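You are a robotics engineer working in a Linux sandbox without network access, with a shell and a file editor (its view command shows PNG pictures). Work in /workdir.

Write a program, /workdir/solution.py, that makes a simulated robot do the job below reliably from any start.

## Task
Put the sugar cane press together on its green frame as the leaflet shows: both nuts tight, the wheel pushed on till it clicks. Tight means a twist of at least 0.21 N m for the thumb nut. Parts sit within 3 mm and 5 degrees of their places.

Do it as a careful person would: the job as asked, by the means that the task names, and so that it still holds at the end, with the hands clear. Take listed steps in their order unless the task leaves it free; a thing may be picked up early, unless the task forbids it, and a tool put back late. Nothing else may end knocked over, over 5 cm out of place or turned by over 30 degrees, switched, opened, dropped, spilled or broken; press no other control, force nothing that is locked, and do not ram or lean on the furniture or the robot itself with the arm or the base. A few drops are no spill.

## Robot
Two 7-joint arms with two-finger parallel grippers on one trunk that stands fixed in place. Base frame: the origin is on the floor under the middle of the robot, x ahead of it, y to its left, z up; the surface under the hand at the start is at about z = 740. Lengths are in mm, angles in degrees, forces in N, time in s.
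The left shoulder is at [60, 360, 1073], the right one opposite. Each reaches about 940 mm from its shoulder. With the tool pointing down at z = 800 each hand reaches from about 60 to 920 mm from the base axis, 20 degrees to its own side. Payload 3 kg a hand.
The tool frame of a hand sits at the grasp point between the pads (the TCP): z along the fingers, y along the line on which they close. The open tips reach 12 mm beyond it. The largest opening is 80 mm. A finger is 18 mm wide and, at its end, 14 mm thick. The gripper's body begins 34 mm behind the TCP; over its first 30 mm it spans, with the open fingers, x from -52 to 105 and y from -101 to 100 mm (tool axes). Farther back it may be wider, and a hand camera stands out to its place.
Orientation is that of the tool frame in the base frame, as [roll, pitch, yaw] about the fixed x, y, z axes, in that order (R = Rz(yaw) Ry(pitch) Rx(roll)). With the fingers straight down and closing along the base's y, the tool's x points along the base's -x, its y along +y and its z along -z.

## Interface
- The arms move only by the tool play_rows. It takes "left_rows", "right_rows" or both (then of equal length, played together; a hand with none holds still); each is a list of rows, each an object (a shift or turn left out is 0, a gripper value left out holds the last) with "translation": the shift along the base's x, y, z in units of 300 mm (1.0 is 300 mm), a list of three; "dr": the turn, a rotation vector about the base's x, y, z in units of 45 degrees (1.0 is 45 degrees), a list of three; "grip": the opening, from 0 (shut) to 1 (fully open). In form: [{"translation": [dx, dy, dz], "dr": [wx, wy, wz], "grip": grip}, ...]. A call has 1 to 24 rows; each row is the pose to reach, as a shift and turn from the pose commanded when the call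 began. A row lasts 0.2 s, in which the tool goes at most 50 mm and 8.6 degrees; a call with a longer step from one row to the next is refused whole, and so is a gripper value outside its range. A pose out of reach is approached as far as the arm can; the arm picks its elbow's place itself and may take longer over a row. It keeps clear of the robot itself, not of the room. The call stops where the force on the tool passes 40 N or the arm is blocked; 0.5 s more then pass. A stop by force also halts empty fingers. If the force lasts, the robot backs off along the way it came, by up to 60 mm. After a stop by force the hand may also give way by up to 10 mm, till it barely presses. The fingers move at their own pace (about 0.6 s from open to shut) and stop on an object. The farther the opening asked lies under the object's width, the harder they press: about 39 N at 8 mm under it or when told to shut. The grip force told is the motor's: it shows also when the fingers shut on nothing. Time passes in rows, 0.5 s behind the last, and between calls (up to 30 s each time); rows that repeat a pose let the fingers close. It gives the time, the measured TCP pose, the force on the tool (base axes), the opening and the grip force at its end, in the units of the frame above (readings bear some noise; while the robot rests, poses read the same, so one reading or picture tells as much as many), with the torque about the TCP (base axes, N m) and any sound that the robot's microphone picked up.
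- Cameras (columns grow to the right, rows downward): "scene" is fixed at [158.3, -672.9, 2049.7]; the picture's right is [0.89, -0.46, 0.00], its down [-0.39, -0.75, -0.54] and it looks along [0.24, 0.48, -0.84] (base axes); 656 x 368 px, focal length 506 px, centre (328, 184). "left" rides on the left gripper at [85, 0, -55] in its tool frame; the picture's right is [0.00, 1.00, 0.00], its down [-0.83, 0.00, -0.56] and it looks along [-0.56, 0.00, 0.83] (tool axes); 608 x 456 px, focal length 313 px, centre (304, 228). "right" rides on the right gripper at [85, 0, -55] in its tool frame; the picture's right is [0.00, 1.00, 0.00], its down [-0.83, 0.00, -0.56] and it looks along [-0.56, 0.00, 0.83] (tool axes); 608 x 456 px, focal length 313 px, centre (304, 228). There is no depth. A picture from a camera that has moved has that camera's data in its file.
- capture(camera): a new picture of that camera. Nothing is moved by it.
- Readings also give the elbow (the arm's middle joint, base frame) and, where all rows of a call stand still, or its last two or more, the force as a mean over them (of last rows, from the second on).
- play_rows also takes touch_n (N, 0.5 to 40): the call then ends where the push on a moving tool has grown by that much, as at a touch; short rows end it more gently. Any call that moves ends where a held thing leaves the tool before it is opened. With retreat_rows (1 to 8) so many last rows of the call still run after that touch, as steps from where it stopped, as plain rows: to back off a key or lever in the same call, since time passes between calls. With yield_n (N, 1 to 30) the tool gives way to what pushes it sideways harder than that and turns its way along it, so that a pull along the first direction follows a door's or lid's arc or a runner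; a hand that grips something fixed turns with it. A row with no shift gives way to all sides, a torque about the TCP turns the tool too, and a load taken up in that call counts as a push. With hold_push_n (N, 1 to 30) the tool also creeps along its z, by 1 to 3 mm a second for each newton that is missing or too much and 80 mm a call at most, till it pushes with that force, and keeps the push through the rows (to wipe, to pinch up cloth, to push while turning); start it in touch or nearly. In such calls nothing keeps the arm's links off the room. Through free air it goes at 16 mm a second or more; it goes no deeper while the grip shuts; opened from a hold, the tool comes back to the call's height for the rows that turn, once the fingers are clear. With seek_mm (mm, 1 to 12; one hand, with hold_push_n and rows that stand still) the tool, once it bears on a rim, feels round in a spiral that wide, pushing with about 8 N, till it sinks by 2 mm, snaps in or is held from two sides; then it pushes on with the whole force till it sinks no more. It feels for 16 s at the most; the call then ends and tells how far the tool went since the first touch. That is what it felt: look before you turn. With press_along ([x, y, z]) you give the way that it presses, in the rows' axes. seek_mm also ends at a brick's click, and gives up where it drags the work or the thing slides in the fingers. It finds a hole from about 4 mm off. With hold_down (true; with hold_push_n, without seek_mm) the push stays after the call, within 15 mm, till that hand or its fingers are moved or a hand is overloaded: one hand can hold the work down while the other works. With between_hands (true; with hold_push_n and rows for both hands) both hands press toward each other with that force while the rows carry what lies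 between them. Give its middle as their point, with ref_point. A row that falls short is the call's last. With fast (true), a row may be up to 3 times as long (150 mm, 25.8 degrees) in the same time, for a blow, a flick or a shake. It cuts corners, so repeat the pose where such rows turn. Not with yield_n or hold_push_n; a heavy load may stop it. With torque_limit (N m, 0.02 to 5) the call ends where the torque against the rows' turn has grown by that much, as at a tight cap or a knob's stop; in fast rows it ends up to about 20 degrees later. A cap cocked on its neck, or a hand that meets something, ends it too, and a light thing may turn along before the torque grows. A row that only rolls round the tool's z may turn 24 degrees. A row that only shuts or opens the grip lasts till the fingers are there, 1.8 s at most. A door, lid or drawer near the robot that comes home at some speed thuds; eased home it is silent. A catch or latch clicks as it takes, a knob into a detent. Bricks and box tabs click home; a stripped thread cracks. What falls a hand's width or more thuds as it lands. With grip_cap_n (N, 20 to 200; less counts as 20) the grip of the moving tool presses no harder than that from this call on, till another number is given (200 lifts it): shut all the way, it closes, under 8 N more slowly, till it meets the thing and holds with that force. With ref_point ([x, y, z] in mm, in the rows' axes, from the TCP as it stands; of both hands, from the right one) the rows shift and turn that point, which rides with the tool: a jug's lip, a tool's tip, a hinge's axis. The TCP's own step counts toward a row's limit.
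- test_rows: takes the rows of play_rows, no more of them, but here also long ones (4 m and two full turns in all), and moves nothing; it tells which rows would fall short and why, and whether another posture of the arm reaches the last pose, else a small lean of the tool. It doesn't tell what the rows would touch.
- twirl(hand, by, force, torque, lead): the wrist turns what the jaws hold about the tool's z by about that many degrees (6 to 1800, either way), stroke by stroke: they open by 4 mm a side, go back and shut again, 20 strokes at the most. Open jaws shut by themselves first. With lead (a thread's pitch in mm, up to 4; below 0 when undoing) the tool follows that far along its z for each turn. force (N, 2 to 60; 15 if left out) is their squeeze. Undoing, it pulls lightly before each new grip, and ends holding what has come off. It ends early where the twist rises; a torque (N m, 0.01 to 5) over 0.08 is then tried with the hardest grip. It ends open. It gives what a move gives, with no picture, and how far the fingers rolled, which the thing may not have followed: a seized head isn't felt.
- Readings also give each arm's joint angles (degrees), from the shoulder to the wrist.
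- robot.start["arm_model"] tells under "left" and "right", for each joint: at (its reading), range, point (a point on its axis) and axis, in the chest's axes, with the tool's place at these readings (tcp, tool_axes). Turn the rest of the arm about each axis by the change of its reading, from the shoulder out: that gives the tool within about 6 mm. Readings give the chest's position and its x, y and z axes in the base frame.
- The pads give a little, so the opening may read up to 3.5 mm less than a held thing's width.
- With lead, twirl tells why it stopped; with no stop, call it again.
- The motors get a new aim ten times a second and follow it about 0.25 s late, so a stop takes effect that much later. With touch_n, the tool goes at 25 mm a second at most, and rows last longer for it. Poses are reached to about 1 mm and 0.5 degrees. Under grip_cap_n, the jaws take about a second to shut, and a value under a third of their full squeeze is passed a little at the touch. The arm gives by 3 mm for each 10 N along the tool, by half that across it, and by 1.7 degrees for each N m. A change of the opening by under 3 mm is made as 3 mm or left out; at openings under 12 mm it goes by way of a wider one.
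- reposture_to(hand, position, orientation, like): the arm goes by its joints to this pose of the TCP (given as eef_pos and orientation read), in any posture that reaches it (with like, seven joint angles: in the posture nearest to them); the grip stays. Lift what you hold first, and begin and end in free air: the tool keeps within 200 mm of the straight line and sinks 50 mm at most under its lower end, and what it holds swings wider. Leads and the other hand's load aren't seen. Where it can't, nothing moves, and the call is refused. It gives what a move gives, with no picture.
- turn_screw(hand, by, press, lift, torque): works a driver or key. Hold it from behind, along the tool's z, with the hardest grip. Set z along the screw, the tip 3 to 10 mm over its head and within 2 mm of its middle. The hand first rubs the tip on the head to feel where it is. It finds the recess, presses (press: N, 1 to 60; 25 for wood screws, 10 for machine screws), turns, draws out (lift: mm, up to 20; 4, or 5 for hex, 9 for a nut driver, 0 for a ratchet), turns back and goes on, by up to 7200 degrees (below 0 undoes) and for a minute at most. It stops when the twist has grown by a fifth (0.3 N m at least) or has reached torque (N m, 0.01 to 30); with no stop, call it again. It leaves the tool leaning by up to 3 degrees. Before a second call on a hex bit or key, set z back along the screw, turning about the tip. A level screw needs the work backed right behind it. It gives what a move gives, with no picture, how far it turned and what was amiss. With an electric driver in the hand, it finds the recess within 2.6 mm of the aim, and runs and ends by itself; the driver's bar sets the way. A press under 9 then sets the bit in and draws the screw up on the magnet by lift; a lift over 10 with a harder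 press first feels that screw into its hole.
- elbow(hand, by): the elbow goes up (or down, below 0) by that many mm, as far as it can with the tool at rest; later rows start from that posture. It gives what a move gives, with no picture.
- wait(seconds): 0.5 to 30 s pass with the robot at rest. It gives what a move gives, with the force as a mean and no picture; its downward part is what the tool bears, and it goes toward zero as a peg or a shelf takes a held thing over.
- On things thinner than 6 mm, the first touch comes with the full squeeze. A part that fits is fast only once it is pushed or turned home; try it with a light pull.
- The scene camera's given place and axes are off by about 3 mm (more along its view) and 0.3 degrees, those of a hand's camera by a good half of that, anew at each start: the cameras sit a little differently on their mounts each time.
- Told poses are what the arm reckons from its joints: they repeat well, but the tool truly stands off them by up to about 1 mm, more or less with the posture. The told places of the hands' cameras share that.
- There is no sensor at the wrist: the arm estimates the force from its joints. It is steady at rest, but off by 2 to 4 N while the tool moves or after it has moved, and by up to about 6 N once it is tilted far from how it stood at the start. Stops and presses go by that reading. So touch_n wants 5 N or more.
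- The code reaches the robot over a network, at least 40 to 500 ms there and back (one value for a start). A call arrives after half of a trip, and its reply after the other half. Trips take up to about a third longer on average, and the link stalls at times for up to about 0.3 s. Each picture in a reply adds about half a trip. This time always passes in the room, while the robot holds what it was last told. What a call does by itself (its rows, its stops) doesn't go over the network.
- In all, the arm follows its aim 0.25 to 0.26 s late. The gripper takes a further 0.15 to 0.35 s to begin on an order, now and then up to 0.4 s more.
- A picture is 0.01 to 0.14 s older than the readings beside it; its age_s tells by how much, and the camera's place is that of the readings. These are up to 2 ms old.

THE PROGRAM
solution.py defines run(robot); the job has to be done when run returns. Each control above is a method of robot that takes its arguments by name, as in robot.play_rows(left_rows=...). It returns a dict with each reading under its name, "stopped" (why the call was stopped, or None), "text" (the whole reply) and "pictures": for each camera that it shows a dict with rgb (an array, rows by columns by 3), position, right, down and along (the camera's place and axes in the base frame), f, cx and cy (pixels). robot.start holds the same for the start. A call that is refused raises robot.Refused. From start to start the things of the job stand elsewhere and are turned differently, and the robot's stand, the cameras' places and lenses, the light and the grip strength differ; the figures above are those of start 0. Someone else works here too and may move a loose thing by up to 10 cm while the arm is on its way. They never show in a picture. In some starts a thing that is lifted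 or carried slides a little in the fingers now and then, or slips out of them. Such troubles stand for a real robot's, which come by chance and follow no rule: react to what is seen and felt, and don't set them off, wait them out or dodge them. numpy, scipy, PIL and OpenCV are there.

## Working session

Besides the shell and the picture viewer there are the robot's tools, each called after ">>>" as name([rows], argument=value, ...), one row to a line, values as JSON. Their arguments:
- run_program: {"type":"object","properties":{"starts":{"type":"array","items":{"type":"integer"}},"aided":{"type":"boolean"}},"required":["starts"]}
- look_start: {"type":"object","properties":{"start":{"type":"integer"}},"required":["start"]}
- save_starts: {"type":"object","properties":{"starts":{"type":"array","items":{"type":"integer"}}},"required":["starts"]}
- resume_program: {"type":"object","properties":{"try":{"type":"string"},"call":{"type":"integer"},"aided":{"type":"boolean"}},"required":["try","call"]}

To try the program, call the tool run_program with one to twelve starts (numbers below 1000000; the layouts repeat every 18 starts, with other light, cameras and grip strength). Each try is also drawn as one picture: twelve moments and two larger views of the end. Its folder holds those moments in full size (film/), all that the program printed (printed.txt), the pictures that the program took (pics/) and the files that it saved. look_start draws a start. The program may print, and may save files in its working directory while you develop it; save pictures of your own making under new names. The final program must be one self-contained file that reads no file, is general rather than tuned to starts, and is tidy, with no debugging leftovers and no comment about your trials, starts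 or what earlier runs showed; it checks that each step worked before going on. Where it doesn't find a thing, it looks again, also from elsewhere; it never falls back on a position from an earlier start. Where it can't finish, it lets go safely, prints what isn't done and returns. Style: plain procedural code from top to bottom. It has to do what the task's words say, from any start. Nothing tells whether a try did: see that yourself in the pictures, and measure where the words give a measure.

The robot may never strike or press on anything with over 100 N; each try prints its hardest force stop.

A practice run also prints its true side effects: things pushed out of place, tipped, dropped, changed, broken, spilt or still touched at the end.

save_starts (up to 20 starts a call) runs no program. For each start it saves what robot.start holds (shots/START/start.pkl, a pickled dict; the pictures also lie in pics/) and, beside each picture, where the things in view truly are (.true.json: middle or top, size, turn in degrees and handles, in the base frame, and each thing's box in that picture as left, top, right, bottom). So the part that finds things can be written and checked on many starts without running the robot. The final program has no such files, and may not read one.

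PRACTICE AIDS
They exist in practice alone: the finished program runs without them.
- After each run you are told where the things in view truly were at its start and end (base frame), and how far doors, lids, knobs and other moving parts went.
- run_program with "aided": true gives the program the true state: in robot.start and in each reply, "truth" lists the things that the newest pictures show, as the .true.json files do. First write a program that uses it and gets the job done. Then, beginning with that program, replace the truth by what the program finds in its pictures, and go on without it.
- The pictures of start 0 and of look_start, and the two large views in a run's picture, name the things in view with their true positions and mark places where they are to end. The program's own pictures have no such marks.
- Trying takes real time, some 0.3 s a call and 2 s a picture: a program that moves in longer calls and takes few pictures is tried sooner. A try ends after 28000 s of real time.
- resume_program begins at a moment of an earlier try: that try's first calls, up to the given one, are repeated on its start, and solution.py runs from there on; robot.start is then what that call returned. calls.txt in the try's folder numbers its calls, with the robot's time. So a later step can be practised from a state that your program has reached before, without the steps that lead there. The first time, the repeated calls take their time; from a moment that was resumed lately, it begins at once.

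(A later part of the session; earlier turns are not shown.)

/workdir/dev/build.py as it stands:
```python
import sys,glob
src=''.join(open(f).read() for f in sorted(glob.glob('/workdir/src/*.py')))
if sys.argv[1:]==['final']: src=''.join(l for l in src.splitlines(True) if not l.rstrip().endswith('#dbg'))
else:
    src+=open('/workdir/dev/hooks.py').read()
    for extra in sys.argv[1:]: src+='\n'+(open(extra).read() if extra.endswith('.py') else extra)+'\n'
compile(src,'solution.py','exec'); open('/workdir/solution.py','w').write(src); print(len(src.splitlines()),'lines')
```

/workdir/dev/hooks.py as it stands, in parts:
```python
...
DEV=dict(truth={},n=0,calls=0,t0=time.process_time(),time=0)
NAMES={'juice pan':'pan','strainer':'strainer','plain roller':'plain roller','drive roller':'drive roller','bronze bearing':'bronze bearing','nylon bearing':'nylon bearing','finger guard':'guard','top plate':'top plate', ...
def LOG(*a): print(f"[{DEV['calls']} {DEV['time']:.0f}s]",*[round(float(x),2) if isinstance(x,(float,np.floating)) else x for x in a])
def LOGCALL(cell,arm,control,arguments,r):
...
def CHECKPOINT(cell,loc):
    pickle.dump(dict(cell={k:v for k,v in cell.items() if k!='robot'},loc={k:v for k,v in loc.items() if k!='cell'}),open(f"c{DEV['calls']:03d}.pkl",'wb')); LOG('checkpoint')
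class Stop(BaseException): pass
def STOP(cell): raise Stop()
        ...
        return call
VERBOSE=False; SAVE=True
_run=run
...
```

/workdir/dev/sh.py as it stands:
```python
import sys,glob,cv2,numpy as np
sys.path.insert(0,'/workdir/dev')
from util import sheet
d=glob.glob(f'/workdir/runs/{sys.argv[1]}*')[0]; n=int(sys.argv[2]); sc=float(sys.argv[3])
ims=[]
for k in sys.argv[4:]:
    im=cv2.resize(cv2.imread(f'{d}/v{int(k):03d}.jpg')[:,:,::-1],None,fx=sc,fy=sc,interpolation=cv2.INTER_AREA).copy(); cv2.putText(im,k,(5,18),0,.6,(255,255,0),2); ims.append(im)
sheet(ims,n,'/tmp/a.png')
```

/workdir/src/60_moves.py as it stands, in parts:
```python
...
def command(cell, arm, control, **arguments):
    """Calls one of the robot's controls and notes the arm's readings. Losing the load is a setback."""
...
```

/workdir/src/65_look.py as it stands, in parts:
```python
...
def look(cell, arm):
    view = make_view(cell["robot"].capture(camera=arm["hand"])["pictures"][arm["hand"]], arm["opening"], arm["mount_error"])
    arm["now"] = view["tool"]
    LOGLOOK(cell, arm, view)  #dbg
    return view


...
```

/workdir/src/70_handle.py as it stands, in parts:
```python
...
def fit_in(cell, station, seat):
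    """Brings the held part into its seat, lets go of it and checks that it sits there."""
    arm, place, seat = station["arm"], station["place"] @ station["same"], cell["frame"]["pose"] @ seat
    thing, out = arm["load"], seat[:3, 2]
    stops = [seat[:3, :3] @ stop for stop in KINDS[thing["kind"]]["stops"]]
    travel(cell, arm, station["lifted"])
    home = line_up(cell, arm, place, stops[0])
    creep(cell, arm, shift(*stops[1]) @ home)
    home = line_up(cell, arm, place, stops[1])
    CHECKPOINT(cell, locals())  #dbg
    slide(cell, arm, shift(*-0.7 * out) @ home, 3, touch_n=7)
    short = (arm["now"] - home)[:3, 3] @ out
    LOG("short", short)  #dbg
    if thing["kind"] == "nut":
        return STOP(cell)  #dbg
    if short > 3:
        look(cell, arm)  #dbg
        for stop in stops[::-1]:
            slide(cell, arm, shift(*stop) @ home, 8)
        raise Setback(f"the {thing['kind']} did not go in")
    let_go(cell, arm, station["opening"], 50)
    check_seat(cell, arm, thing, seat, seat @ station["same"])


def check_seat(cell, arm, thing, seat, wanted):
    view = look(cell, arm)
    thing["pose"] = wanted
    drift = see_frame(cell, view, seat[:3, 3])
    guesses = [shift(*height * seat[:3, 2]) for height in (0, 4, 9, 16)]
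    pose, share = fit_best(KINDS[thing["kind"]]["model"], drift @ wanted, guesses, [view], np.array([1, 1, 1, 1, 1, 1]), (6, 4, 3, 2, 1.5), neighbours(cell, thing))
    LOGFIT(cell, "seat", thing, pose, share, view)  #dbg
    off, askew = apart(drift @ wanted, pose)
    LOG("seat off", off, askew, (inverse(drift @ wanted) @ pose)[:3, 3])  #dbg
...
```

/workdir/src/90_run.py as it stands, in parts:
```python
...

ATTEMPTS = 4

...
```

View /workdir/runs/011_start8/film.png

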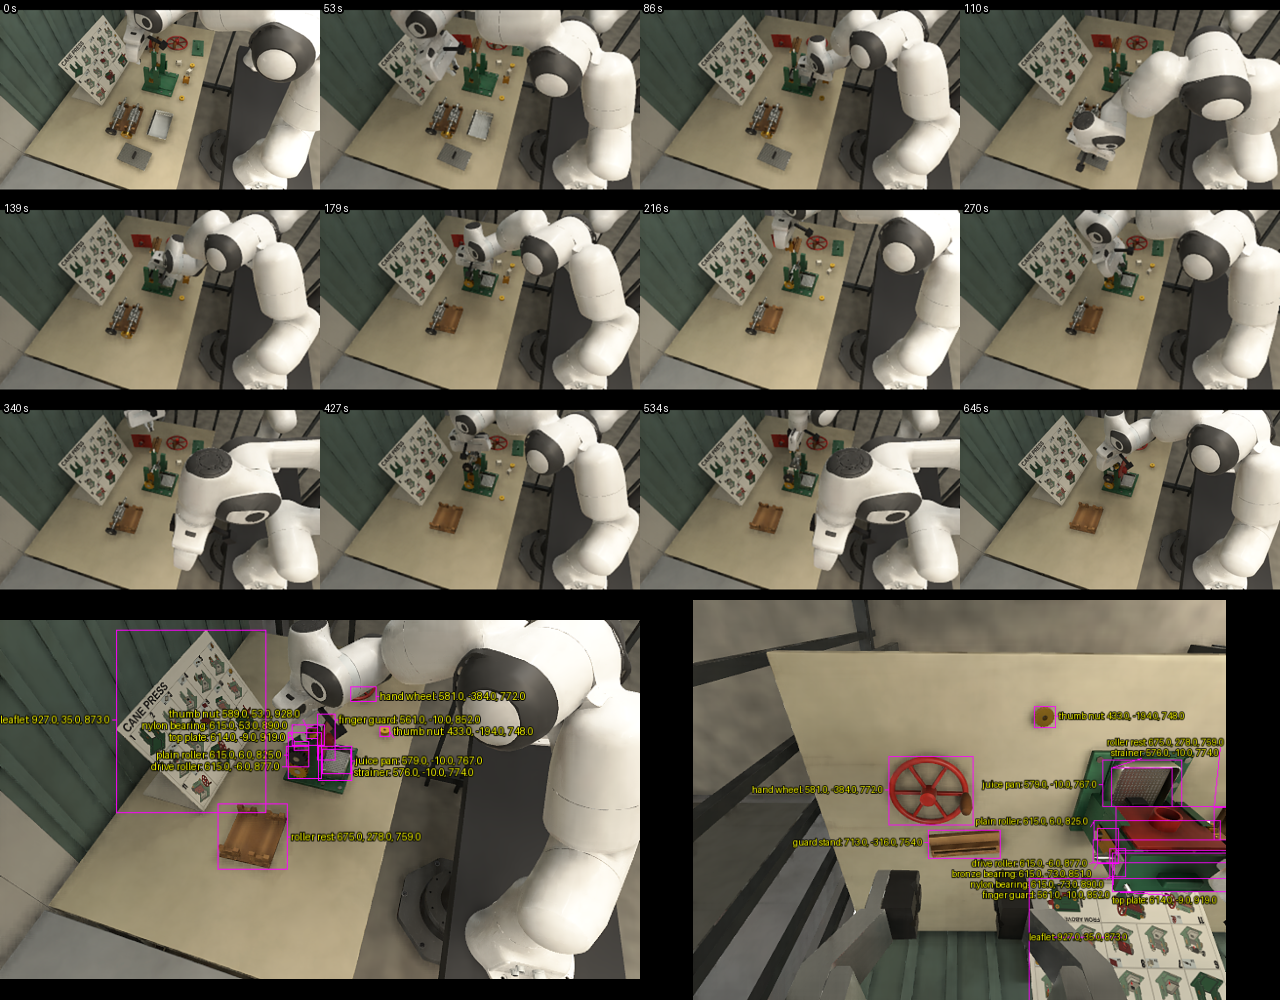

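```bash
cd /workdir && sed -n '/^\[109 232s\] PLAN/,/^\[180/p' runs/011_start8/printed.txt | cut -c1-150 | grep -v "again" ; grep "again bronze" runs/011_start8/printed.txt | cut -c1-150; sed -n 112,121p runs/011_start8/calls.txt; ls runs/011_start8/v*.jpg | tr '\n' ' ' | sed 's#runs/011_start8/##g'
```

```text
[109 232s] PLAN bronze bearing r#52 c1.8 o14 b110 t0 > r#52 c2.8 o14 b110 t0 cpu67
[118 253s]  ! play_rows right {} stopped in row 6 (right hand): the held thing left the tool; the commanded pose is now the measured one [] F [-1.0, -
Setback: the bronze bearing is out of the fingers.
[128 270s] found bronze bearing [ 664.6 -146.   741.3] 0.77
[128 270s] PLAN bronze bearing r#52 c2.0 o14 b110 t0 > r#52 c2.8 o14 b110 t0 cpu71
[137 295s]  ! play_rows right {} stopped in row 6 (right hand): the held thing left the tool; the commanded pose is now the measured one [] F [-0.1, -
Setback: the bronze bearing is out of the fingers.
[146 310s] found bronze bearing [ 663.4 -142.1  741.4] 0.64
[146 310s] PLAN bronze bearing r#17 c3.4 o14 b50 t0 > r#17 c2.8 o14 b110 t0 cpu76
[155 332s]  ! play_rows right {} stopped in row 5 (right hand): the held thing left the tool; the commanded pose is now the measured one [] F [1.6, -0
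Setback: the bronze bearing is out of the fingers.
[165 350s] found bronze bearing [ 661.8 -139.7  741.3] 0.46
[165 350s] PLAN bronze bearing r#23 c1.8 o14 b110 t15 > r#23 c5.8 o14 b110 t15 cpu79
[175 374s]   hold bronze bearing [ 0.2  0.1 -0.2 -0.   1.4  0. ] 0.7 true[-1.2 -0.2  0.1] tilt0
[179 382s]   hold bronze bearing [ 0.  0. -0. -0. -0. -0.] 0.67 true[-0.2 -0.7 -0.6] tilt1
[179 382s]    frame [-0.2  0.6 -1. ] [ 0.1  0.1 -0.5] 0.69
[181 384s]   hold bronze bearing [ 0. -0.  0. -0. -0. -0.] 0.69 true[ 0.3 -0.8 -0.5] tilt1
[181 384s]    frame [ 0.1  0.6 -1. ] [ 0.1 -0.  -0.4] 0.68
[183 385s]   hold bronze bearing [-0. -0.  0.  0. -0.  0.] 0.68 true[ 0.4 -0.4  0.3] tilt1
[183 385s]    frame [-0.2  0.5 -1.1] [ 0.   0.  -0.4] 0.69
[186 390s]   hold bronze bearing [ 0. -0.  0.  0.  0. -0.] 0.66 true[-0.2 -0.5  0.5] tilt1
[186 390s]    frame [-0.2  0.7 -1.1] [ 0.1  0.1 -0.5] 0.7
[187 391s] checkpoint
[188 397s] short -0.7
[191 400s]    frame [-0.   0.7 -0.8] [ 0.1  0.1 -0.5] 0.64
[191 400s]   seat bronze bearing [-0.2  1.  -0.3 -0.   0.3 -0.3] 0.74 true[ 0.1 -0.6  0.9] tilt0
[191 400s] seat off 0.63 0.26 [ 0.2 -0.3  0.5]
[191 400s] PLAN drive roller l#2 c1.7 o14 b110 t0 > l#2 c1.7 o14 b110 t15 cpu82
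[201 422s]   hold drive roller [ 1.1 -0.1 -0.4  0.   0.7 -0.3] 0.59 true[1.  1.7 0.5] tilt90
[204 426s]   hold drive roller [-0. -0.  0. -0. -0.  0.] 0.62 true[1.5 1.5 0.7] tilt90
[204 426s]    frame [-1.3  0.3 -1.2] [ 0.   0.1 -0.4] 0.68
[206 428s]   hold drive roller [-0. -0.  0. -0. -0.  0.] 0.6 true[1.  0.7 1.1] tilt90
[206 428s]    frame [-1.1  0.4 -1.1] [ 0.1  0.1 -0.4] 0.66
[209 434s]   hold drive roller [-0. -0.  0.  0. -0. -0.] 0.6 true[1.6 1.3 0.4] tilt90
[209 434s]    frame [-1.   0.2 -0.9] [ 0.1 -0.  -0.3] 0.56
[210 436s] checkpoint
[211 437s] short -0.7
[214 441s]    frame [-1.   0.3 -0.6] [ 0.1  0.1 -0.5] 0.69
[214 441s]   seat drive roller [-0.8  0.1  0.3 -0.2  0.1  0. ] 0.56 true[1.3 1.6 1.4] tilt90
[214 441s] seat off 0.93 0.57 [-0.1 -0.2  0.9]
[214 441s] PLAN nylon bearing r#10 c1.7 o14 b110 t0 > r#10 c5.3 o5 b110 t0 cpu89
[225 468s]   hold nylon bearing [-0.6 -0.  -0.3  0.1  0.3 -0.1] 0.76 true[-0.5 -0.   0.8] tilt0
[228 474s]   hold nylon bearing [ 0. -0. -0. -0. -0. -0.] 0.59 true[ 0.6 -0.4 -0.2] tilt1
[228 474s]    frame [ 0.2  0.8 -0.5] [ 0.1  0.1 -0.4] 0.66
[231 479s]   hold nylon bearing [ 0. -0. -0.  0. -0. -0.] 0.56 true[-0.3 -0.8  0.2] tilt1
[231 479s]    frame [ 0.4  0.7 -0.4] [ 0.1  0.1 -0.4] 0.65
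[232 481s] checkpoint
[233 484s] short -0.7
[236 488s]    frame [ 0.2  0.7 -0.4] [ 0.1  0.  -0.4] 0.66
[236 488s]   seat nylon bearing [ 0.8  1.2  0.4  0.2  0.1 -0.5] 0.81 true[-0.  -0.8  0.8] tilt0
[236 488s] seat off 1.09 0.17 [-0.6 -0.5  0.8]
[236 488s] PLAN nylon bearing r#10 c1.9 o14 b110 t0 > r#10 c5.4 o14 b110 t0 cpu95
[246 511s]   hold nylon bearing [0. 0. 0. 0. 0. 0.] 0.65 true[-0.4 -0.2  0.7] tilt0
[249 517s]   hold nylon bearing [ 0. -0. -0.  0.  0. -0.] 0.59 true[ 0.2 -0.4  0.7] tilt1
[249 517s]    frame [ 0.   0.4 -0.7] [ 0.1  0.  -0.4] 0.69
[252 521s]   hold nylon bearing [-0. -0. -0. -0. -0. -0.] 0.54 true[ 0.2 -0.   0.7] tilt0
[252 521s]    frame [-0.   1.1 -0.8] [-0.1  0.  -0.5] 0.69
[253 523s] checkpoint
[254 526s] short -0.7
[257 529s]    frame [-0.2  0.9 -0.7] [ 0.  -0.  -0.4] 0.69
[257 529s]   seat nylon bearing [ 0.4  0.9  0.2  0.1  0.3 -0.3] 0.82 true[-0.5 -0.5  0.9] tilt0
[257 529s] seat off 1.09 0.29 [-0.6 -0.   0.9]
[257 529s] PLAN guard r#7 c1.7 o14 b110 t6 > r#7 c3.4 o9 b110 t0 cpu99
[267 549s]   hold guard [-0.3 -0.   0.5  0.1  0.   0.1] 0.74 true[-0.5 -1.1  0.8] tilt6
[270 554s]   hold guard [-0.  0.  0. -0. -0. -0.] 0.76 true[-0.4 -0.2  1.6] tilt0
[270 554s]    frame [ 1.   0.5 -0.8] [ 0.  -0.1 -0.5] 0.75
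[273 560s]   hold guard [-0. -0.  0. -0. -0. -0.] 0.75 true[-0.4 -0.   1.3] tilt1
[273 560s]    frame [ 0.9  0.5 -0.7] [ 0.1 -0.1 -0.5] 0.65
[273 560s] checkpoint
[274 566s] short -0.7
[277 569s]    frame [ 0.9  0.8 -0.7] [ 0.1 -0.1 -0.4] 0.67
[277 569s]   seat guard [ 1.4  0.8 -0.8  0.3 -0.5 -0.7] 0.82 true[-0.9 -0.2  1.5] tilt0
[277 569s] seat off 0.48 0.49 [ 0.5  0.  -0.1]
[277 569s] PLAN top plate r#7 c2.8 o14 b110 t0 > r#7 c2.1 o14 b110 t0 cpu100
[287 588s]   hold top plate [-0.4 -0.1  0.5  0.1  0.4  0.1] 0.76 true[-1.   0.3  0.2] tilt0
[290 594s]   hold top plate [-0.  0.  0.  0.  0. -0.] 0.72 true[-0.6 -0.5  0.5] tilt1
[290 594s]    frame [ 0.5  0.5 -0.7] [ 0.1 -0.1 -0.2] 0.83
[293 598s]   hold top plate [-0. -0.  0. -0.  0.  0.] 0.72 true[-0.3 -0.6  0. ] tilt0
[293 598s]    frame [ 0.7  0.6 -0.8] [ 0.1 -0.1 -0.3] 0.76
[295 600s]   hold top plate [-0. -0.  0.  0. -0. -0.] 0.73 true[-1.3  0.2 -0.1] tilt0
[295 600s]    frame [ 0.7  0.5 -0.9] [ 0.1 -0.1 -0.3] 0.72
[296 602s] checkpoint
[297 605s] short -0.7
[300 607s]    frame [ 0.8  0.4 -0.9] [ 0.1 -0.1 -0.4] 0.73
[300 607s]   seat top plate [ 0.5  1.  -0.8  0.1  0.6 -0.2] 0.67 true[-1.3  0.3  0.5] tilt0
[300 607s] seat off 0.74 0.73 [-0.3  0.7  0.1]
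[300 607s] PLAN nut l#0 c2.5 o14 b110 t0 > l#0 c2.5 o14 b110 t0 cpu104
[310 631s]   hold nut [-0.2 -0.  -0.3  0.   0.1  0. ] 0.65 true[ 1.5 -0.6  0. ] tilt0
[313 636s]   hold nut [0. 0. 0. 0. 0. 0.] 0.66 true[ 0.9  0.5 -0. ] tilt1
[313 636s]    frame [-0.7  0.5 -0.6] [ 0.   0.1 -0.3] 0.67
[315 638s]   hold nut [-0.  0.  0.  0. -0.  0.] 0.65 true[1.4 0.6 0.3] tilt1
[315 638s]    frame [-0.8  0.4 -0.6] [ 0.1  0.1 -0.4] 0.67
[318 641s]   hold nut [ 0. -0.  0. -0. -0.  0.] 0.64 true[ 0.7 -0.   0.1] tilt1
[318 641s]    frame [-0.7  0.5 -0.8] [ 0.  -0.  -0.4] 0.65
[319 643s] checkpoint
[320 645s]  ! play_rows left {'touch_n': 7} stopped in row 6 (left hand): the force on the tool changed by as much as was asked; the commanded pose no
[320 645s] short 7.65
[320 645s] END cpu 105.49
[91 196s]   again bronze bearing [-1.1  0.   0.  -0.  -0.1 -1.1] 0.66 true[ 1.2 -0.2 -0.9] tilt0
[93 202s]   again bronze bearing [ 0.4 -0.2 -0.5 -0.2 -0.1 -0. ] 0.63 true[ 0.8 -0.1 -0.4] tilt0
[113 242s]   again bronze bearing [ 1.2  0.8 -0.  -0.1 -0.2  0.1] 0.7 true[-1.  -0.3 -1.3] tilt0
[115 247s]   again bronze bearing [-0.   0.  -0.6 -0.  -0.1  0.1] 0.68 true[-1.  -0.4 -0.7] tilt0
[132 283s]   again bronze bearing [ 1.2  0.5  0.  -0.1 -0.1 -0. ] 0.72 true[-0.8 -0.5 -1.3] tilt0
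[134 289s]   again bronze bearing [-0.1 -0.  -0.5 -0.2 -0.1 -0.2] 0.7 true[-0.7 -0.5 -0.8] tilt0
[150 323s]   again bronze bearing [ 0.8  0.4 -0.3  0.   0.  -0.2] 0.66 true[-1.1 -0.3 -1.1] tilt0
[152 325s]   again bronze bearing [-0.2  0.5 -0.8  0.   0.1  0.1] 0.65 true[-0.9 -0.7 -0.2] tilt0
[169 361s]   again bronze bearing [ 2.  -1.4 -0.6  0.  -0.  -2.2] 0.75 true[-0.9  0.2 -0.8] tilt0
[171 367s]   again bronze bearing [-0.   0.5 -0.8  0.1  0.1 -0.5] 0.71 true[-0.9 -0.3 -0. ] tilt0
112 241.5 s reposture_to
113 241.9 s capture
114 246.7 s play_rows
115 247.1 s capture
116 249.8 s play_rows
117 251.3 s play_rows
118 253.2 s play_rows
119 255.4 s reposture_to
120 258.9 s reposture_to
121 259.2 s capture
v015.jpg v017.jpg v021.jpg v025.jpg v027.jpg v030.jpg v032.jpg v034.jpg v039.jpg v043.jpg v045.jpg v049.jpg v052.jpg v054.jpg v056.jpg v061.jpg v066.jpg v068.jpg v072.jpg v075.jpg v077.jpg v079.jpg v082.jpg v087.jpg v091.jpg v093.jpg v097.jpg v101.jpg v104.jpg v109.jpg v113.jpg v115.jpg v121.jpg v123.jpg v126.jpg v128.jpg v132.jpg v134.jpg v139.jpg v141.jpg v144.jpg v146.jpg v150.jpg v152.jpg v158.jpg v160.jpg v163.jpg v165.jpg v169.jpg v171.jpg v175.jpg v179.jpg v181.jpg v183.jpg v186.jpg v191.jpg v195.jpg v197.jpg v201.jpg v204.jpg v206.jpg v209.jpg v214.jpg v219.jpg v221.jpg v225.jpg v228.jpg v231.jpg v236.jpg v240.jpg v242.jpg v246.jpg v249.jpg v252.jpg v257.jpg v261.jpg v263.jpg v267.jpg v270.jpg v273.jpg v277.jpg v281.jpg v283.jpg v287.jpg v290.jpg v293.jpg v295.jpg v300.jpg v304.jpg v306.jpg v310.jpg v313.jpg v315.jpg v318.jpg 
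```

```bash
cd /workdir && python dev/sh.py 011 3 0.6 93 97 115 152 171 175
```

```text
(no output)
```

View /tmp/a.png

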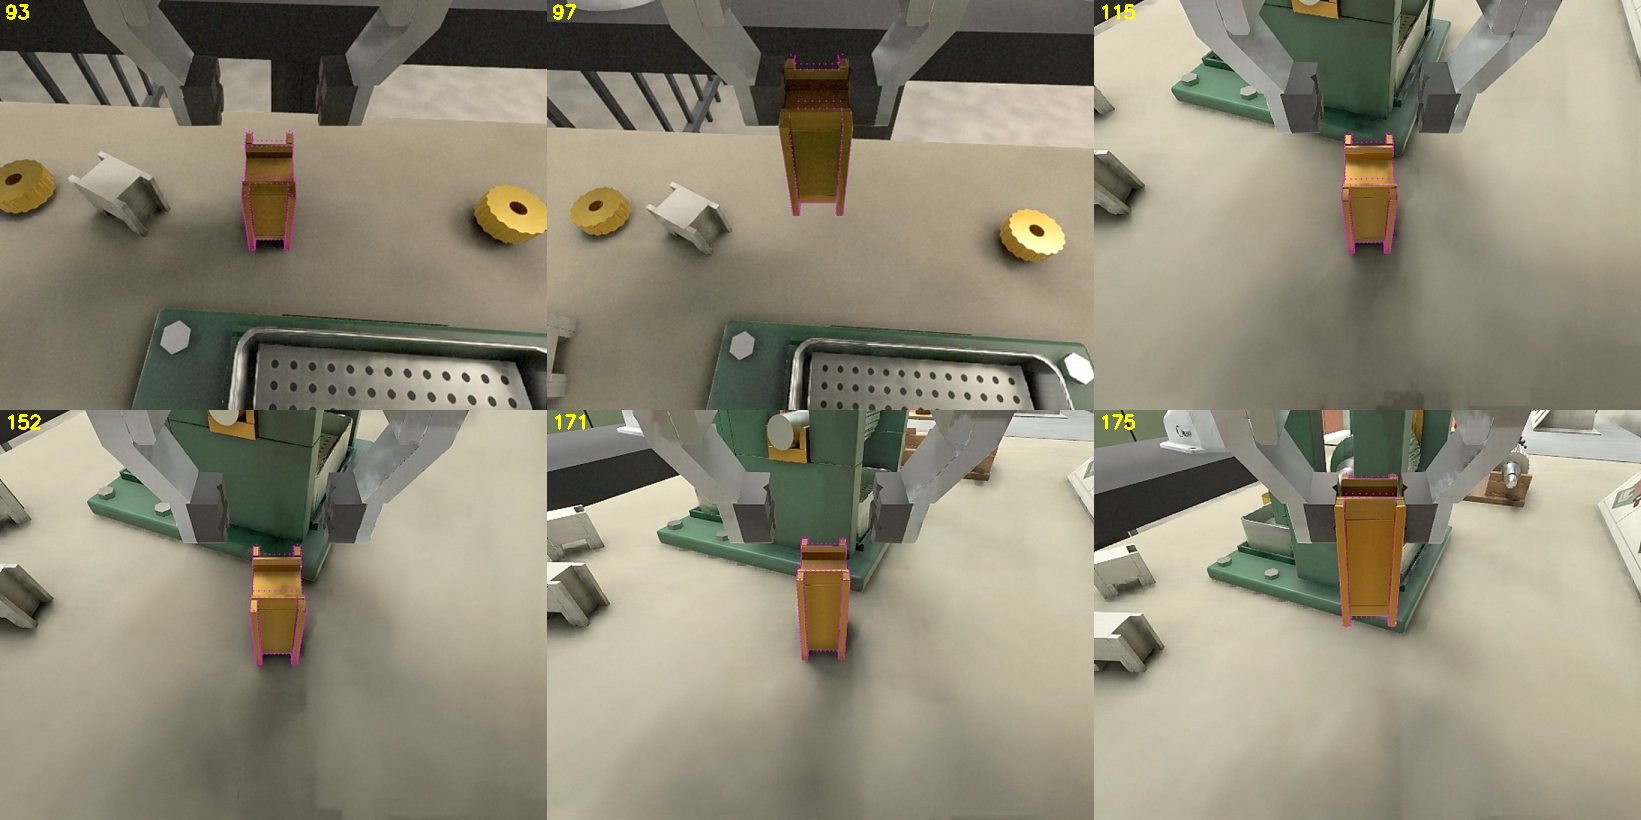

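```bash
cd /workdir && cat > solution.py <<'EOF'
import numpy as np,cv2
def run(robot):
    s=robot.start; print(s['text'][:900])
    ims=[]
    def cap():
        ims.append(robot.capture(camera='right')['pictures']['right']['rgb'][::-1,::-1][20:300,200:410])
    cap()
    for dz in (3,3,4,10,10,15,15):
        r=robot.play_rows(right_rows=[dict(translation=[0,0,dz/300*k/3]) for k in (1,2,3)])
        print(r['time_s'],r['stopped'],r['right_eef_pos'],r['right_force'],r['right_gripper_width'],r['right_grasp_force']); cap()
    cv2.imwrite('sheet.png',np.hstack(ims)[:,:,::-1])
EOF
```

```text
(no output)
```

>>> resume_program(try="011_start8", call=117)

```text
start 8: the program ran to its end; ended at 266 s after 15 calls; force stops 0; side effects: none; picture: runs/012_start8/film.png
truly, at the start (base frame, mm): juice pan middle [498.0, 270.0, 755.0], turned 1.0 degrees; strainer middle [562.0, 455.0, 758.0], turned -96.0 degrees; plain roller middle [635.0, 292.0, 776.0], turned -87.0 degrees; drive roller middle [714.0, 283.0, 776.0], turned -87.0 degrees; bronze bearing middle [441.0, -54.0, 764.0], turned -86.0 degrees; nylon bearing middle [517.0, -186.0, 755.0], turned 111.0 degrees; bronze bearing middle [667.0, -151.0, 764.0], turned -160.0 degrees; nylon bearing middle [438.0, -132.0, 755.0], turned -25.0 degrees; finger guard middle [792.0, -261.0, 796.0], turned -173.0 degrees; top plate middle [432.0, -378.0, 754.0], turned -81.0 degrees; thumb nut middle [435.0, 72.0, 748.0], turned -60.0 degrees; thumb nut middle [433.0, -194.0, 748.0], turned -18.0 degrees; hand wheel middle [581.0, -384.0, 772.0], turned 89.0 degrees; roller rest middle [675.0, 278.0, 759.0], turned -87.0 degrees; guard stand middle [713.0, -316.0, 754.0], turned -84.0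 degrees; leaflet middle [927.0, 35.0, 873.0], turned -91.0 degrees
truly, at the end (base frame, mm): juice pan middle [579.0, -10.0, 767.0], turned -90.0 degrees; strainer middle [576.0, -10.0, 774.0], turned -90.0 degrees; plain roller middle [615.0, 6.0, 825.0], turned -180.0 degrees; drive roller middle [714.0, 283.0, 776.0], turned -145.0 degrees; bronze bearing middle [615.0, 53.0, 851.0], turned 89.0 degrees; nylon bearing middle [517.0, -186.0, 755.0], turned 111.0 degrees; bronze bearing middle [666.0, -147.0, 764.0], turned -161.0 degrees; nylon bearing middle [438.0, -132.0, 755.0], turned -25.0 degrees; finger guard middle [792.0, -261.0, 796.0], turned -173.0 degrees; top plate middle [432.0, -378.0, 754.0], turned -81.0 degrees; thumb nut middle [435.0, 72.0, 748.0], turned -60.0 degrees; hand wheel middle [581.0, -384.0, 772.0], turned 89.0 degrees; guard stand middle [713.0, -316.0, 754.0], turned -84.0 degrees; leaflet middle [927.0, 35.0, 873.0], turned -91.0 degrees; roller rest middle [675.0, 278.0, 759.0], turned -87.0 degrees
time_s: 251.3
left_eef_pos: [350.0, 480.1, 1130.3]
left_orientation: [180.0, 0.0, -179.8]
left_force: [0.6, 0.5, -0.1]
left_mean force: [0.6, 0.46, -0.09]
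left_wrist_torque: [0.13, 0.08, 0.06]
left_gripper_width: 35.0
left_grasp_force: 0.0
left_joint angles: [-8.4, -46.3, -11.2, 149.7, -8.3, 76.1, -14.0]
left_elbow: [-113.1, 351.1, 1350.1]
right_eef_pos: [666.2, -146.2, 786.4]
right_orientation: [180.0, -0.2, -70.3]
right_force: [0.2, -1.7, 0.6]
right_mean force: [0.23, -1.65, 0.74]
right_wrist_torque: [-0.08, -0.1, 0.15]
right_gripper_width: 21.1
right_grasp_force: 37.0
right_joint angles: [13.7, 40.5, 6.0, 104.7, -7.1, 35.2, -85.7]
right_elbow: [317.9, -288.0, 1259.9]
right joints allow a turn about the tool's z of: [240.0, -150.0]
chest position: [0.3, -0.0, 1073.0]
chest axes: [[1.0, 0.0, 0.0], [0.0, 1.0, 0.0], [0.0, 0.0, 1.0]]
253.3 None [665.8, -146.4, 788.6] [-0.1, -1.9, -1.8] 21.1 37.1
255.3 None [665.9, -146.5, 791.4] [-0.9, -1.3, -1.1] 21.1 36.6
257.2 None [665.8, -146.6, 795.6] [0.2, -3.0, -1.5] 21.1 36.6
259.2 stopped in row 3 (right hand): the held thing left the tool; the commanded pose is now the measured one [666.1, -146.2, 805.9] [-1.2, -1.7, -1.0] 0.0 28.2
261.2 None [665.9, -146.2, 816.3] [-0.7, -2.1, 1.1] 0.0 28.8
263.1 None [665.5, -146.3, 830.9] [-0.1, -2.3, -0.2] 0.0 29.0
265.0 None [665.4, -146.3, 845.9] [-0.4, -1.6, 0.7] 0.0 28.3
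```

View /workdir/runs/012_start8/sheet.png

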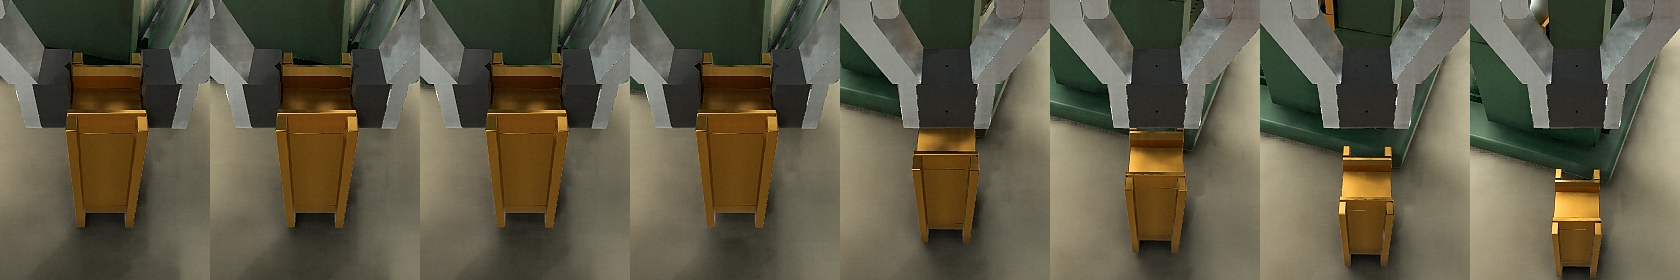

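```bash
cd /workdir && cat > solution.py <<'EOF'
import numpy as np,cv2
def run(robot):
    ims=[]
    def cap():
        ims.append(robot.capture(camera='right')['pictures']['right']['rgb'][::-1,::-1][20:300,200:410])
    robot.play_rows(right_rows=[dict(translation=[0,0,-14/300*k/3]) for k in (1,2,3)])
    robot.play_rows(right_rows=[dict(grip=0)])
    cap()
    for dz in (6,4,4,4,4,15,30):
        r=robot.play_rows(right_rows=[dict(translation=[0,0,dz/300*k/3]) for k in (1,2,3)])
        print(r['time_s'],r['stopped'],r['right_eef_pos'],r['right_force'],r['right_gripper_width'],r['right_grasp_force']); cap()
    cv2.imwrite('sheet.png',np.hstack(ims)[:,:,::-1])
EOF
```

```text
(no output)
```

>>> resume_program(try="011_start8", call=116)

```text
start 8: the program ran to its end; ended at 268 s after 17 calls; force stops 0; side effects: none; picture: runs/013_start8/film.png
truly, at the start (base frame, mm): juice pan middle [498.0, 270.0, 755.0], turned 1.0 degrees; strainer middle [562.0, 455.0, 758.0], turned -96.0 degrees; plain roller middle [635.0, 292.0, 776.0], turned -87.0 degrees; drive roller middle [714.0, 283.0, 776.0], turned -87.0 degrees; bronze bearing middle [441.0, -54.0, 764.0], turned -86.0 degrees; nylon bearing middle [517.0, -186.0, 755.0], turned 111.0 degrees; bronze bearing middle [667.0, -151.0, 764.0], turned -160.0 degrees; nylon bearing middle [438.0, -132.0, 755.0], turned -25.0 degrees; finger guard middle [792.0, -261.0, 796.0], turned -173.0 degrees; top plate middle [432.0, -378.0, 754.0], turned -81.0 degrees; thumb nut middle [435.0, 72.0, 748.0], turned -60.0 degrees; thumb nut middle [433.0, -194.0, 748.0], turned -18.0 degrees; hand wheel middle [581.0, -384.0, 772.0], turned 89.0 degrees; roller rest middle [675.0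, 278.0, 759.0], turned -87.0 degrees; guard stand middle [713.0, -316.0, 754.0], turned -84.0 degrees; leaflet middle [927.0, 35.0, 873.0], turned -91.0 degrees
truly, at the end (base frame, mm): juice pan middle [579.0, -10.0, 767.0], turned -90.0 degrees; strainer middle [576.0, -10.0, 774.0], turned -90.0 degrees; plain roller middle [615.0, 6.0, 825.0], turned -180.0 degrees; drive roller middle [714.0, 283.0, 776.0], turned -145.0 degrees; bronze bearing middle [615.0, 53.0, 851.0], turned 89.0 degrees; nylon bearing middle [517.0, -186.0, 755.0], turned 111.0 degrees; bronze bearing middle [668.0, -150.0, 764.0], turned -157.0 degrees; nylon bearing middle [438.0, -132.0, 755.0], turned -25.0 degrees; finger guard middle [792.0, -261.0, 796.0], turned -173.0 degrees; top plate middle [432.0, -378.0, 754.0], turned -81.0 degrees; thumb nut middle [435.0, 72.0, 748.0], turned -60.0 degrees; hand wheel middle [581.0, -384.0, 772.0], turned 89.0 degrees; guard stand middle [713.0, -316.0, 754.0], turned -84.0 degrees; leaflet middle [927.0, 35.0, 873.0], turned -91.0 degrees; roller rest middle [675.0, 278.0, 759.0], turned -87.0 degrees
255.6 None [665.6, -146.3, 778.2] [-0.5, -0.3, -2.6] 21.1 36.9
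257.5 None [665.3, -146.8, 782.9] [0.8, -3.0, -2.6] 21.1 37.1
259.5 None [665.7, -146.4, 786.9] [-0.1, -0.5, -0.3] 21.1 37.0
261.4 None [665.0, -146.8, 790.0] [0.8, -1.5, -1.2] 21.1 37.2
263.4 None [665.2, -146.8, 794.9] [0.9, -2.7, -1.2] 21.1 36.8
265.4 stopped in row 3 (right hand): the held thing left the tool; the commanded pose is now the measured one [665.5, -146.5, 809.9] [-0.8, -1.6, -0.3] 0.0 28.5
267.3 None [665.7, -146.0, 839.6] [0.3, -1.7, -0.6] 0.0 28.9
```

View /workdir/runs/013_start8/sheet.png

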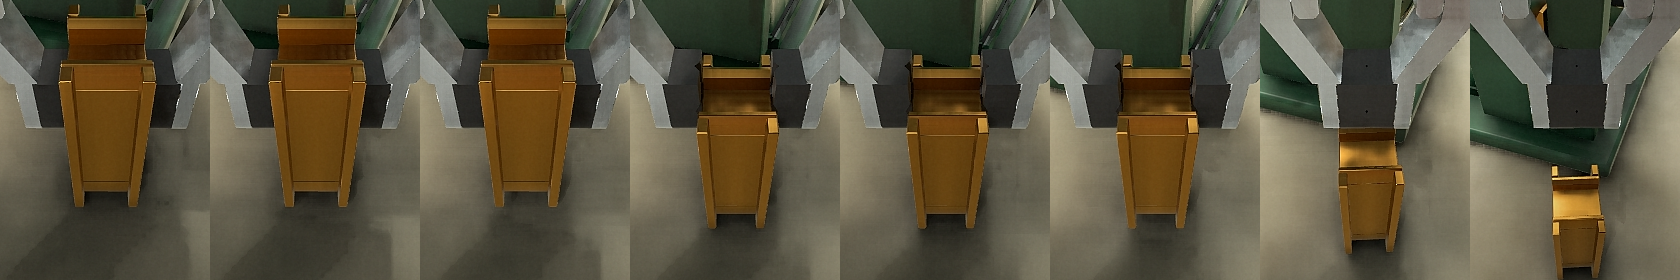

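```bash
cd /workdir && cat > solution.py <<'EOF'
import numpy as np,cv2
def run(robot):
    ims=[]
    def cap():
        ims.append(robot.capture(camera='left')['pictures']['left']['rgb'][::-1,::-1][20:300,130:480])
    def show(r):
        print([l for l in r['text'].split('\n') if not l.startswith(('right','chest','left_elbow','left_joint','left_mean'))])
    show(robot.start); cap()
    for by in (360,720,1800):
        r=robot.twirl(hand='left',by=by,force=20,torque=0.35,lead=2); show(r); cap()
    cv2.imwrite('sheet.png',np.hstack(ims)[:,:,::-1])
EOF
```

```text
(no output)
```

>>> resume_program(try="011_start8", call=320)

```text
start 8: the program ran to its end; ended at 650 s after 7 calls; force stops 0; side effects: none; picture: runs/014_start8/film.png
truly, at the start (base frame, mm): juice pan middle [498.0, 270.0, 755.0], turned 1.0 degrees; strainer middle [562.0, 455.0, 758.0], turned -96.0 degrees; plain roller middle [635.0, 292.0, 776.0], turned -87.0 degrees; drive roller middle [714.0, 283.0, 776.0], turned -87.0 degrees; bronze bearing middle [441.0, -54.0, 764.0], turned -86.0 degrees; nylon bearing middle [517.0, -186.0, 755.0], turned 111.0 degrees; bronze bearing middle [667.0, -151.0, 764.0], turned -160.0 degrees; nylon bearing middle [438.0, -132.0, 755.0], turned -25.0 degrees; finger guard middle [792.0, -261.0, 796.0], turned -173.0 degrees; top plate middle [432.0, -378.0, 754.0], turned -81.0 degrees; thumb nut middle [435.0, 72.0, 748.0], turned -60.0 degrees; thumb nut middle [433.0, -194.0, 748.0], turned -18.0 degrees; hand wheel middle [581.0, -384.0, 772.0], turned 89.0 degrees; roller rest middle [675.0, 278.0, 759.0], turned -87.0 degrees; guard stand middle [713.0, -316.0, 754.0], turned -84.0 degrees; leaflet middle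 [927.0, 35.0, 873.0], turned -91.0 degrees
truly, at the end (base frame, mm): juice pan middle [579.0, -10.0, 767.0], turned -90.0 degrees; strainer middle [576.0, -10.0, 774.0], turned -90.0 degrees; plain roller middle [615.0, 6.0, 825.0], turned -180.0 degrees; drive roller middle [615.0, -6.0, 874.0], turned 169.0 degrees; bronze bearing middle [615.0, 53.0, 851.0], turned 89.0 degrees; nylon bearing middle [615.0, 53.0, 890.0], turned 90.0 degrees; bronze bearing middle [399.0, -167.0, 758.0], turned 48.0 degrees; nylon bearing middle [97.0, -142.0, 57.0], turned -27.0 degrees; finger guard middle [561.0, -14.0, 871.0], turned -90.0 degrees; top plate middle [615.0, -10.0, 919.0], turned -90.0 degrees; thumb nut middle [378.0, -6.0, 748.0], turned -68.0 degrees; thumb nut middle [428.0, -205.0, 748.0], turned -4.0 degrees; hand wheel middle [581.0, -384.0, 772.0], turned 89.0 degrees; roller rest middle [675.0, 278.0, 759.0], turned -87.0 degrees; leaflet middle [927.0, 35.0, 873.0], turned -91.0 degrees; guard stand middle [713.0, -316.0, 754.0], turned -84.0 degrees
['time_s: 640.4', 'left_eef_pos: [588.2, 52.5, 941.0]', 'left_orientation: [179.9, 0.2, 149.9]', 'left_force: [-0.2, 1.6, 0.9]', 'left_wrist_torque: [-0.24, -0.07, -0.01]', 'left_gripper_width: 0.0', 'left_grasp_force: 28.6', "left joints allow a turn about the tool's z of: [240.0, -120.0]", "stopped in row 6 (left hand): the force on the tool changed by as much as was asked; the commanded pose now lies on the row's line, as far along as the tool got"]
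['time_s: 643.3', 'left_eef_pos: [588.4, 52.5, 941.0]', 'left_orientation: [179.9, 0.3, 149.9]', 'left_force: [0.1, 1.3, 0.5]', 'left_wrist_torque: [-0.24, -0.08, 0.0]', 'left_gripper_width: 0.0', 'left_grasp_force: 28.8', 'fingers rolled: 0.0', 'strokes: 0', 'stopped: the jaws are shut, and hold nothing']
['time_s: 646.1', 'left_eef_pos: [588.4, 52.5, 941.0]', 'left_orientation: [179.9, 0.3, 149.9]', 'left_force: [0.1, 1.4, 0.5]', 'left_wrist_torque: [-0.26, -0.09, -0.01]', 'left_gripper_width: 0.0', 'left_grasp_force: 28.8', 'fingers rolled: 0.0', 'strokes: 0', 'stopped: the jaws are shut, and hold nothing']
['time_s: 649.0', 'left_eef_pos: [588.4, 52.5, 941.0]', 'left_orientation: [179.9, 0.3, 149.9]', 'left_force: [0.2, 1.4, 0.5]', 'left_wrist_torque: [-0.23, -0.09, 0.0]', 'left_gripper_width: 0.0', 'left_grasp_force: 28.9', 'fingers rolled: 0.0', 'strokes: 0', 'stopped: the jaws are shut, and hold nothing']
```

View /workdir/runs/014_start8/sheet.png

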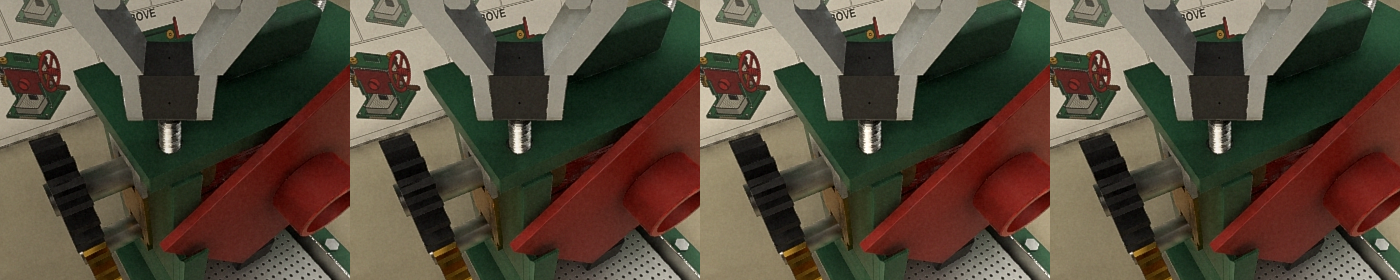

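```bash
cd /workdir && python - <<'EOF'
f='src/70_handle.py'
s=open(f).read()
s=s.replace('''    if thing["kind"] == "nut":
        return STOP(cell)  #dbg
    if short > 3:
''','''    if thing["kind"] == "nut":
        arm["load"] = None
        for by in (360, 360, 720, 1800):
            reply = command(cell, arm, "twirl", hand=arm["hand"], by=by, force=20, torque=0.35, lead=2)
            LOG("twirl", reply["text"].split("\\n")[-4:], (arm["now"] - home)[:3, 3] @ out)
            look(cell, arm)
            LOG([t for t in DEV["now"] if t["name"] == "thumb nut" and t["centre"][2] > 800])
            if reply["stopped"]:
                break
    elif thing["kind"] == "wheel":
        for push in (12, 20, 30):
            reply = command(cell, arm, "play_rows", **{arm["hand"] + "_rows": [dict()] * 15}, hold_push_n=push)
            LOG("push", reply["text"].split("\\n")[-3:], (arm["now"] - home)[:3, 3] @ out)
            look(cell, arm)
            LOG([t for t in DEV["now"] if t["name"] == "hand wheel"])
    elif short > 3:
''')
open(f,'w').write(s)
f='src/90_run.py'
s=open(f).read().replace('ATTEMPTS = 4','ATTEMPTS = 6')
open(f,'w').write(s)
f='dev/hooks.py'
s=open(f).read()
s=s.replace("def LOG(*a): print(","LOGF=open('log.txt','w')\ndef LOG(*a): print(").replace("else x for x in a])","else x for x in a],file=LOGF,flush=True)")
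s=s.replace("VERBOSE=False;","""_print=print
def print(*a,**k):
    _print(*a,**k)
    if 'file' not in k: _print(f"[{DEV['calls']} {DEV['time']:.0f}s] PRINT",*a,file=LOGF,flush=True)
VERBOSE=False;""")
s=s.replace("""    pickle.dump(dict(cell={k:v for k,v in cell.items() if k!='robot'},loc={k:v for k,v in loc.items() if k!='cell'}),open(f"c{DEV['calls']:03d}.pkl",'wb')); LOG('checkpoint')""","""    pickle.dump(dict(cell={k:v for k,v in cell.items() if k!='robot'},loc={k:v for k,v in loc.items() if k!='cell'}),open(f"c{DEV['calls']:03d}.pkl",'wb'))""")
open(f,'w').write(s)
EOF
python dev/build.py
```

```text
1529 lines
```

>>> run_program(starts=[1,6], aided=true)

```text
start 1: the program ran to its end; ended at 666 s after 345 calls; force stops 0; side effects: none; picture: runs/015_start1/film.png
truly, at the start (base frame, mm): juice pan middle [392.0, 219.0, 755.0], turned -15.0 degrees; strainer middle [379.0, 431.0, 758.0], turned 124.0 degrees; plain roller middle [553.0, 274.0, 776.0], turned -91.0 degrees; drive roller middle [631.0, 260.0, 776.0], turned -91.0 degrees; bronze bearing middle [662.0, 45.0, 764.0], turned 91.0 degrees; nylon bearing middle [571.0, -146.0, 755.0], turned 155.0 degrees; bronze bearing middle [317.0, -72.0, 764.0], turned -11.0 degrees; nylon bearing middle [331.0, -146.0, 755.0], turned 97.0 degrees; finger guard middle [677.0, -186.0, 753.0], turned 89.0 degrees; top plate middle [311.0, -362.0, 754.0], turned -97.0 degrees; thumb nut middle [609.0, 96.0, 748.0], turned 175.0 degrees; thumb nut middle [313.0, -17.0, 748.0], turned 77.0 degrees; hand wheel middle [468.0, -347.0, 772.0], turned -60.0 degrees; leaflet middle [817.0, -56.0, 873.0], turned -90.0 degrees; roller rest middle [592.0, 257.0, 759.0], turned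 -91.0 degrees; guard stand middle [605.0, -287.0, 754.0], turned -92.0 degrees
truly, at the end (base frame, mm): juice pan middle [479.0, -10.0, 767.0], turned -90.0 degrees; strainer middle [476.0, -9.0, 774.0], turned 90.0 degrees; plain roller middle [515.0, 7.0, 825.0], turned -180.0 degrees; drive roller middle [514.0, -6.0, 877.0], turned -180.0 degrees; bronze bearing middle [515.0, 53.0, 851.0], turned -90.0 degrees; nylon bearing middle [514.0, -73.0, 890.0], turned -90.0 degrees; bronze bearing middle [515.0, -74.0, 851.0], turned 90.0 degrees; nylon bearing middle [515.0, 53.0, 890.0], turned -90.0 degrees; finger guard middle [460.0, -11.0, 852.0], turned -90.0 degrees; top plate middle [311.0, -362.0, 754.0], turned -97.0 degrees; thumb nut middle [747.0, 243.0, 748.0], turned -126.0 degrees; thumb nut middle [313.0, -17.0, 748.0], turned 77.0 degrees; hand wheel middle [468.0, -347.0, 772.0], turned -60.0 degrees; roller rest middle [591.0, 257.0, 759.0], turned -91.0 degrees; leaflet middle [817.0, -56.0, 873.0], turned -90.0 degrees; guard stand middle [605.0, -287.0, 754.0], turned -92.0 degrees
Setback: the pan is out of the fingers.
Setback: the strainer did not go in.
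Setback: the strainer did not go in.
Setback: the strainer did not go in.
Setback: the strainer did not go in.
Setback: there is no clear way for the arm.
Setback: there is no clear way for the arm.
Setback: there is no clear way for the arm.
Setback: there is no clear way for the arm.
Setback: there is no clear way for the arm.
Setback: there is no clear way for the arm.

start 6: the program ran to its end; ended at 107 s after 40 calls; force stops 0; side effects: none; picture: runs/015_start6/film.png
truly, at the start (base frame, mm): juice pan middle [338.0, 119.0, 755.0], turned 42.0 degrees; strainer middle [336.0, 380.0, 758.0], turned -73.0 degrees; plain roller middle [467.0, 261.0, 776.0], turned -90.0 degrees; drive roller middle [545.0, 248.0, 776.0], turned -90.0 degrees; bronze bearing middle [440.0, -225.0, 764.0], turned -9.0 degrees; nylon bearing middle [630.0, -231.0, 755.0], turned 121.0 degrees; bronze bearing middle [625.0, -68.0, 764.0], turned -94.0 degrees; nylon bearing middle [294.0, -116.0, 755.0], turned -122.0 degrees; finger guard middle [696.0, -501.0, 772.0], turned 110.0 degrees; top plate middle [322.0, -383.0, 754.0], turned -92.0 degrees; thumb nut middle [375.0, -81.0, 748.0], turned 94.0 degrees; thumb nut middle [571.0, -204.0, 748.0], turned 132.0 degrees; hand wheel middle [452.0, -366.0, 772.0], turned -81.0 degrees; roller rest middle [506.0, 245.0, 759.0], turned -90.0 degrees; guard stand middle [674.0, -397.0, 754.0], turned -67.0 degrees; leaflet middle [795.0, -76.0, 873.0], turned -82.0 degrees
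truly, at the end (base frame, mm): juice pan middle [480.0, -61.0, 767.0], turned 90.0 degrees; strainer middle [336.0, 380.0, 758.0], turned -73.0 degrees; plain roller middle [467.0, 261.0, 776.0], turned -90.0 degrees; drive roller middle [545.0, 248.0, 776.0], turned -90.0 degrees; bronze bearing middle [440.0, -225.0, 764.0], turned -9.0 degrees; nylon bearing middle [630.0, -231.0, 755.0], turned 121.0 degrees; bronze bearing middle [625.0, -68.0, 764.0], turned -94.0 degrees; nylon bearing middle [294.0, -116.0, 755.0], turned -122.0 degrees; finger guard middle [696.0, -501.0, 772.0], turned 110.0 degrees; top plate middle [322.0, -383.0, 754.0], turned -92.0 degrees; thumb nut middle [375.0, -81.0, 748.0], turned 94.0 degrees; thumb nut middle [571.0, -204.0, 748.0], turned 132.0 degrees; hand wheel middle [452.0, -366.0, 772.0], turned -81.0 degrees; roller rest middle [506.0, 245.0, 759.0], turned -90.0 degrees; leaflet middle [795.0, -76.0, 873.0], turned -82.0 degrees; guard stand middle [674.0, -397.0, 754.0], turned -67.0 degrees
Setback: there is no clear way for the arm.
Setback: there is no clear way for the arm.
Setback: there is no clear way for the arm.
Setback: there is no clear way for the arm.
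Setback: there is no clear way for the arm.
Setback: there is no clear way for the arm.
```

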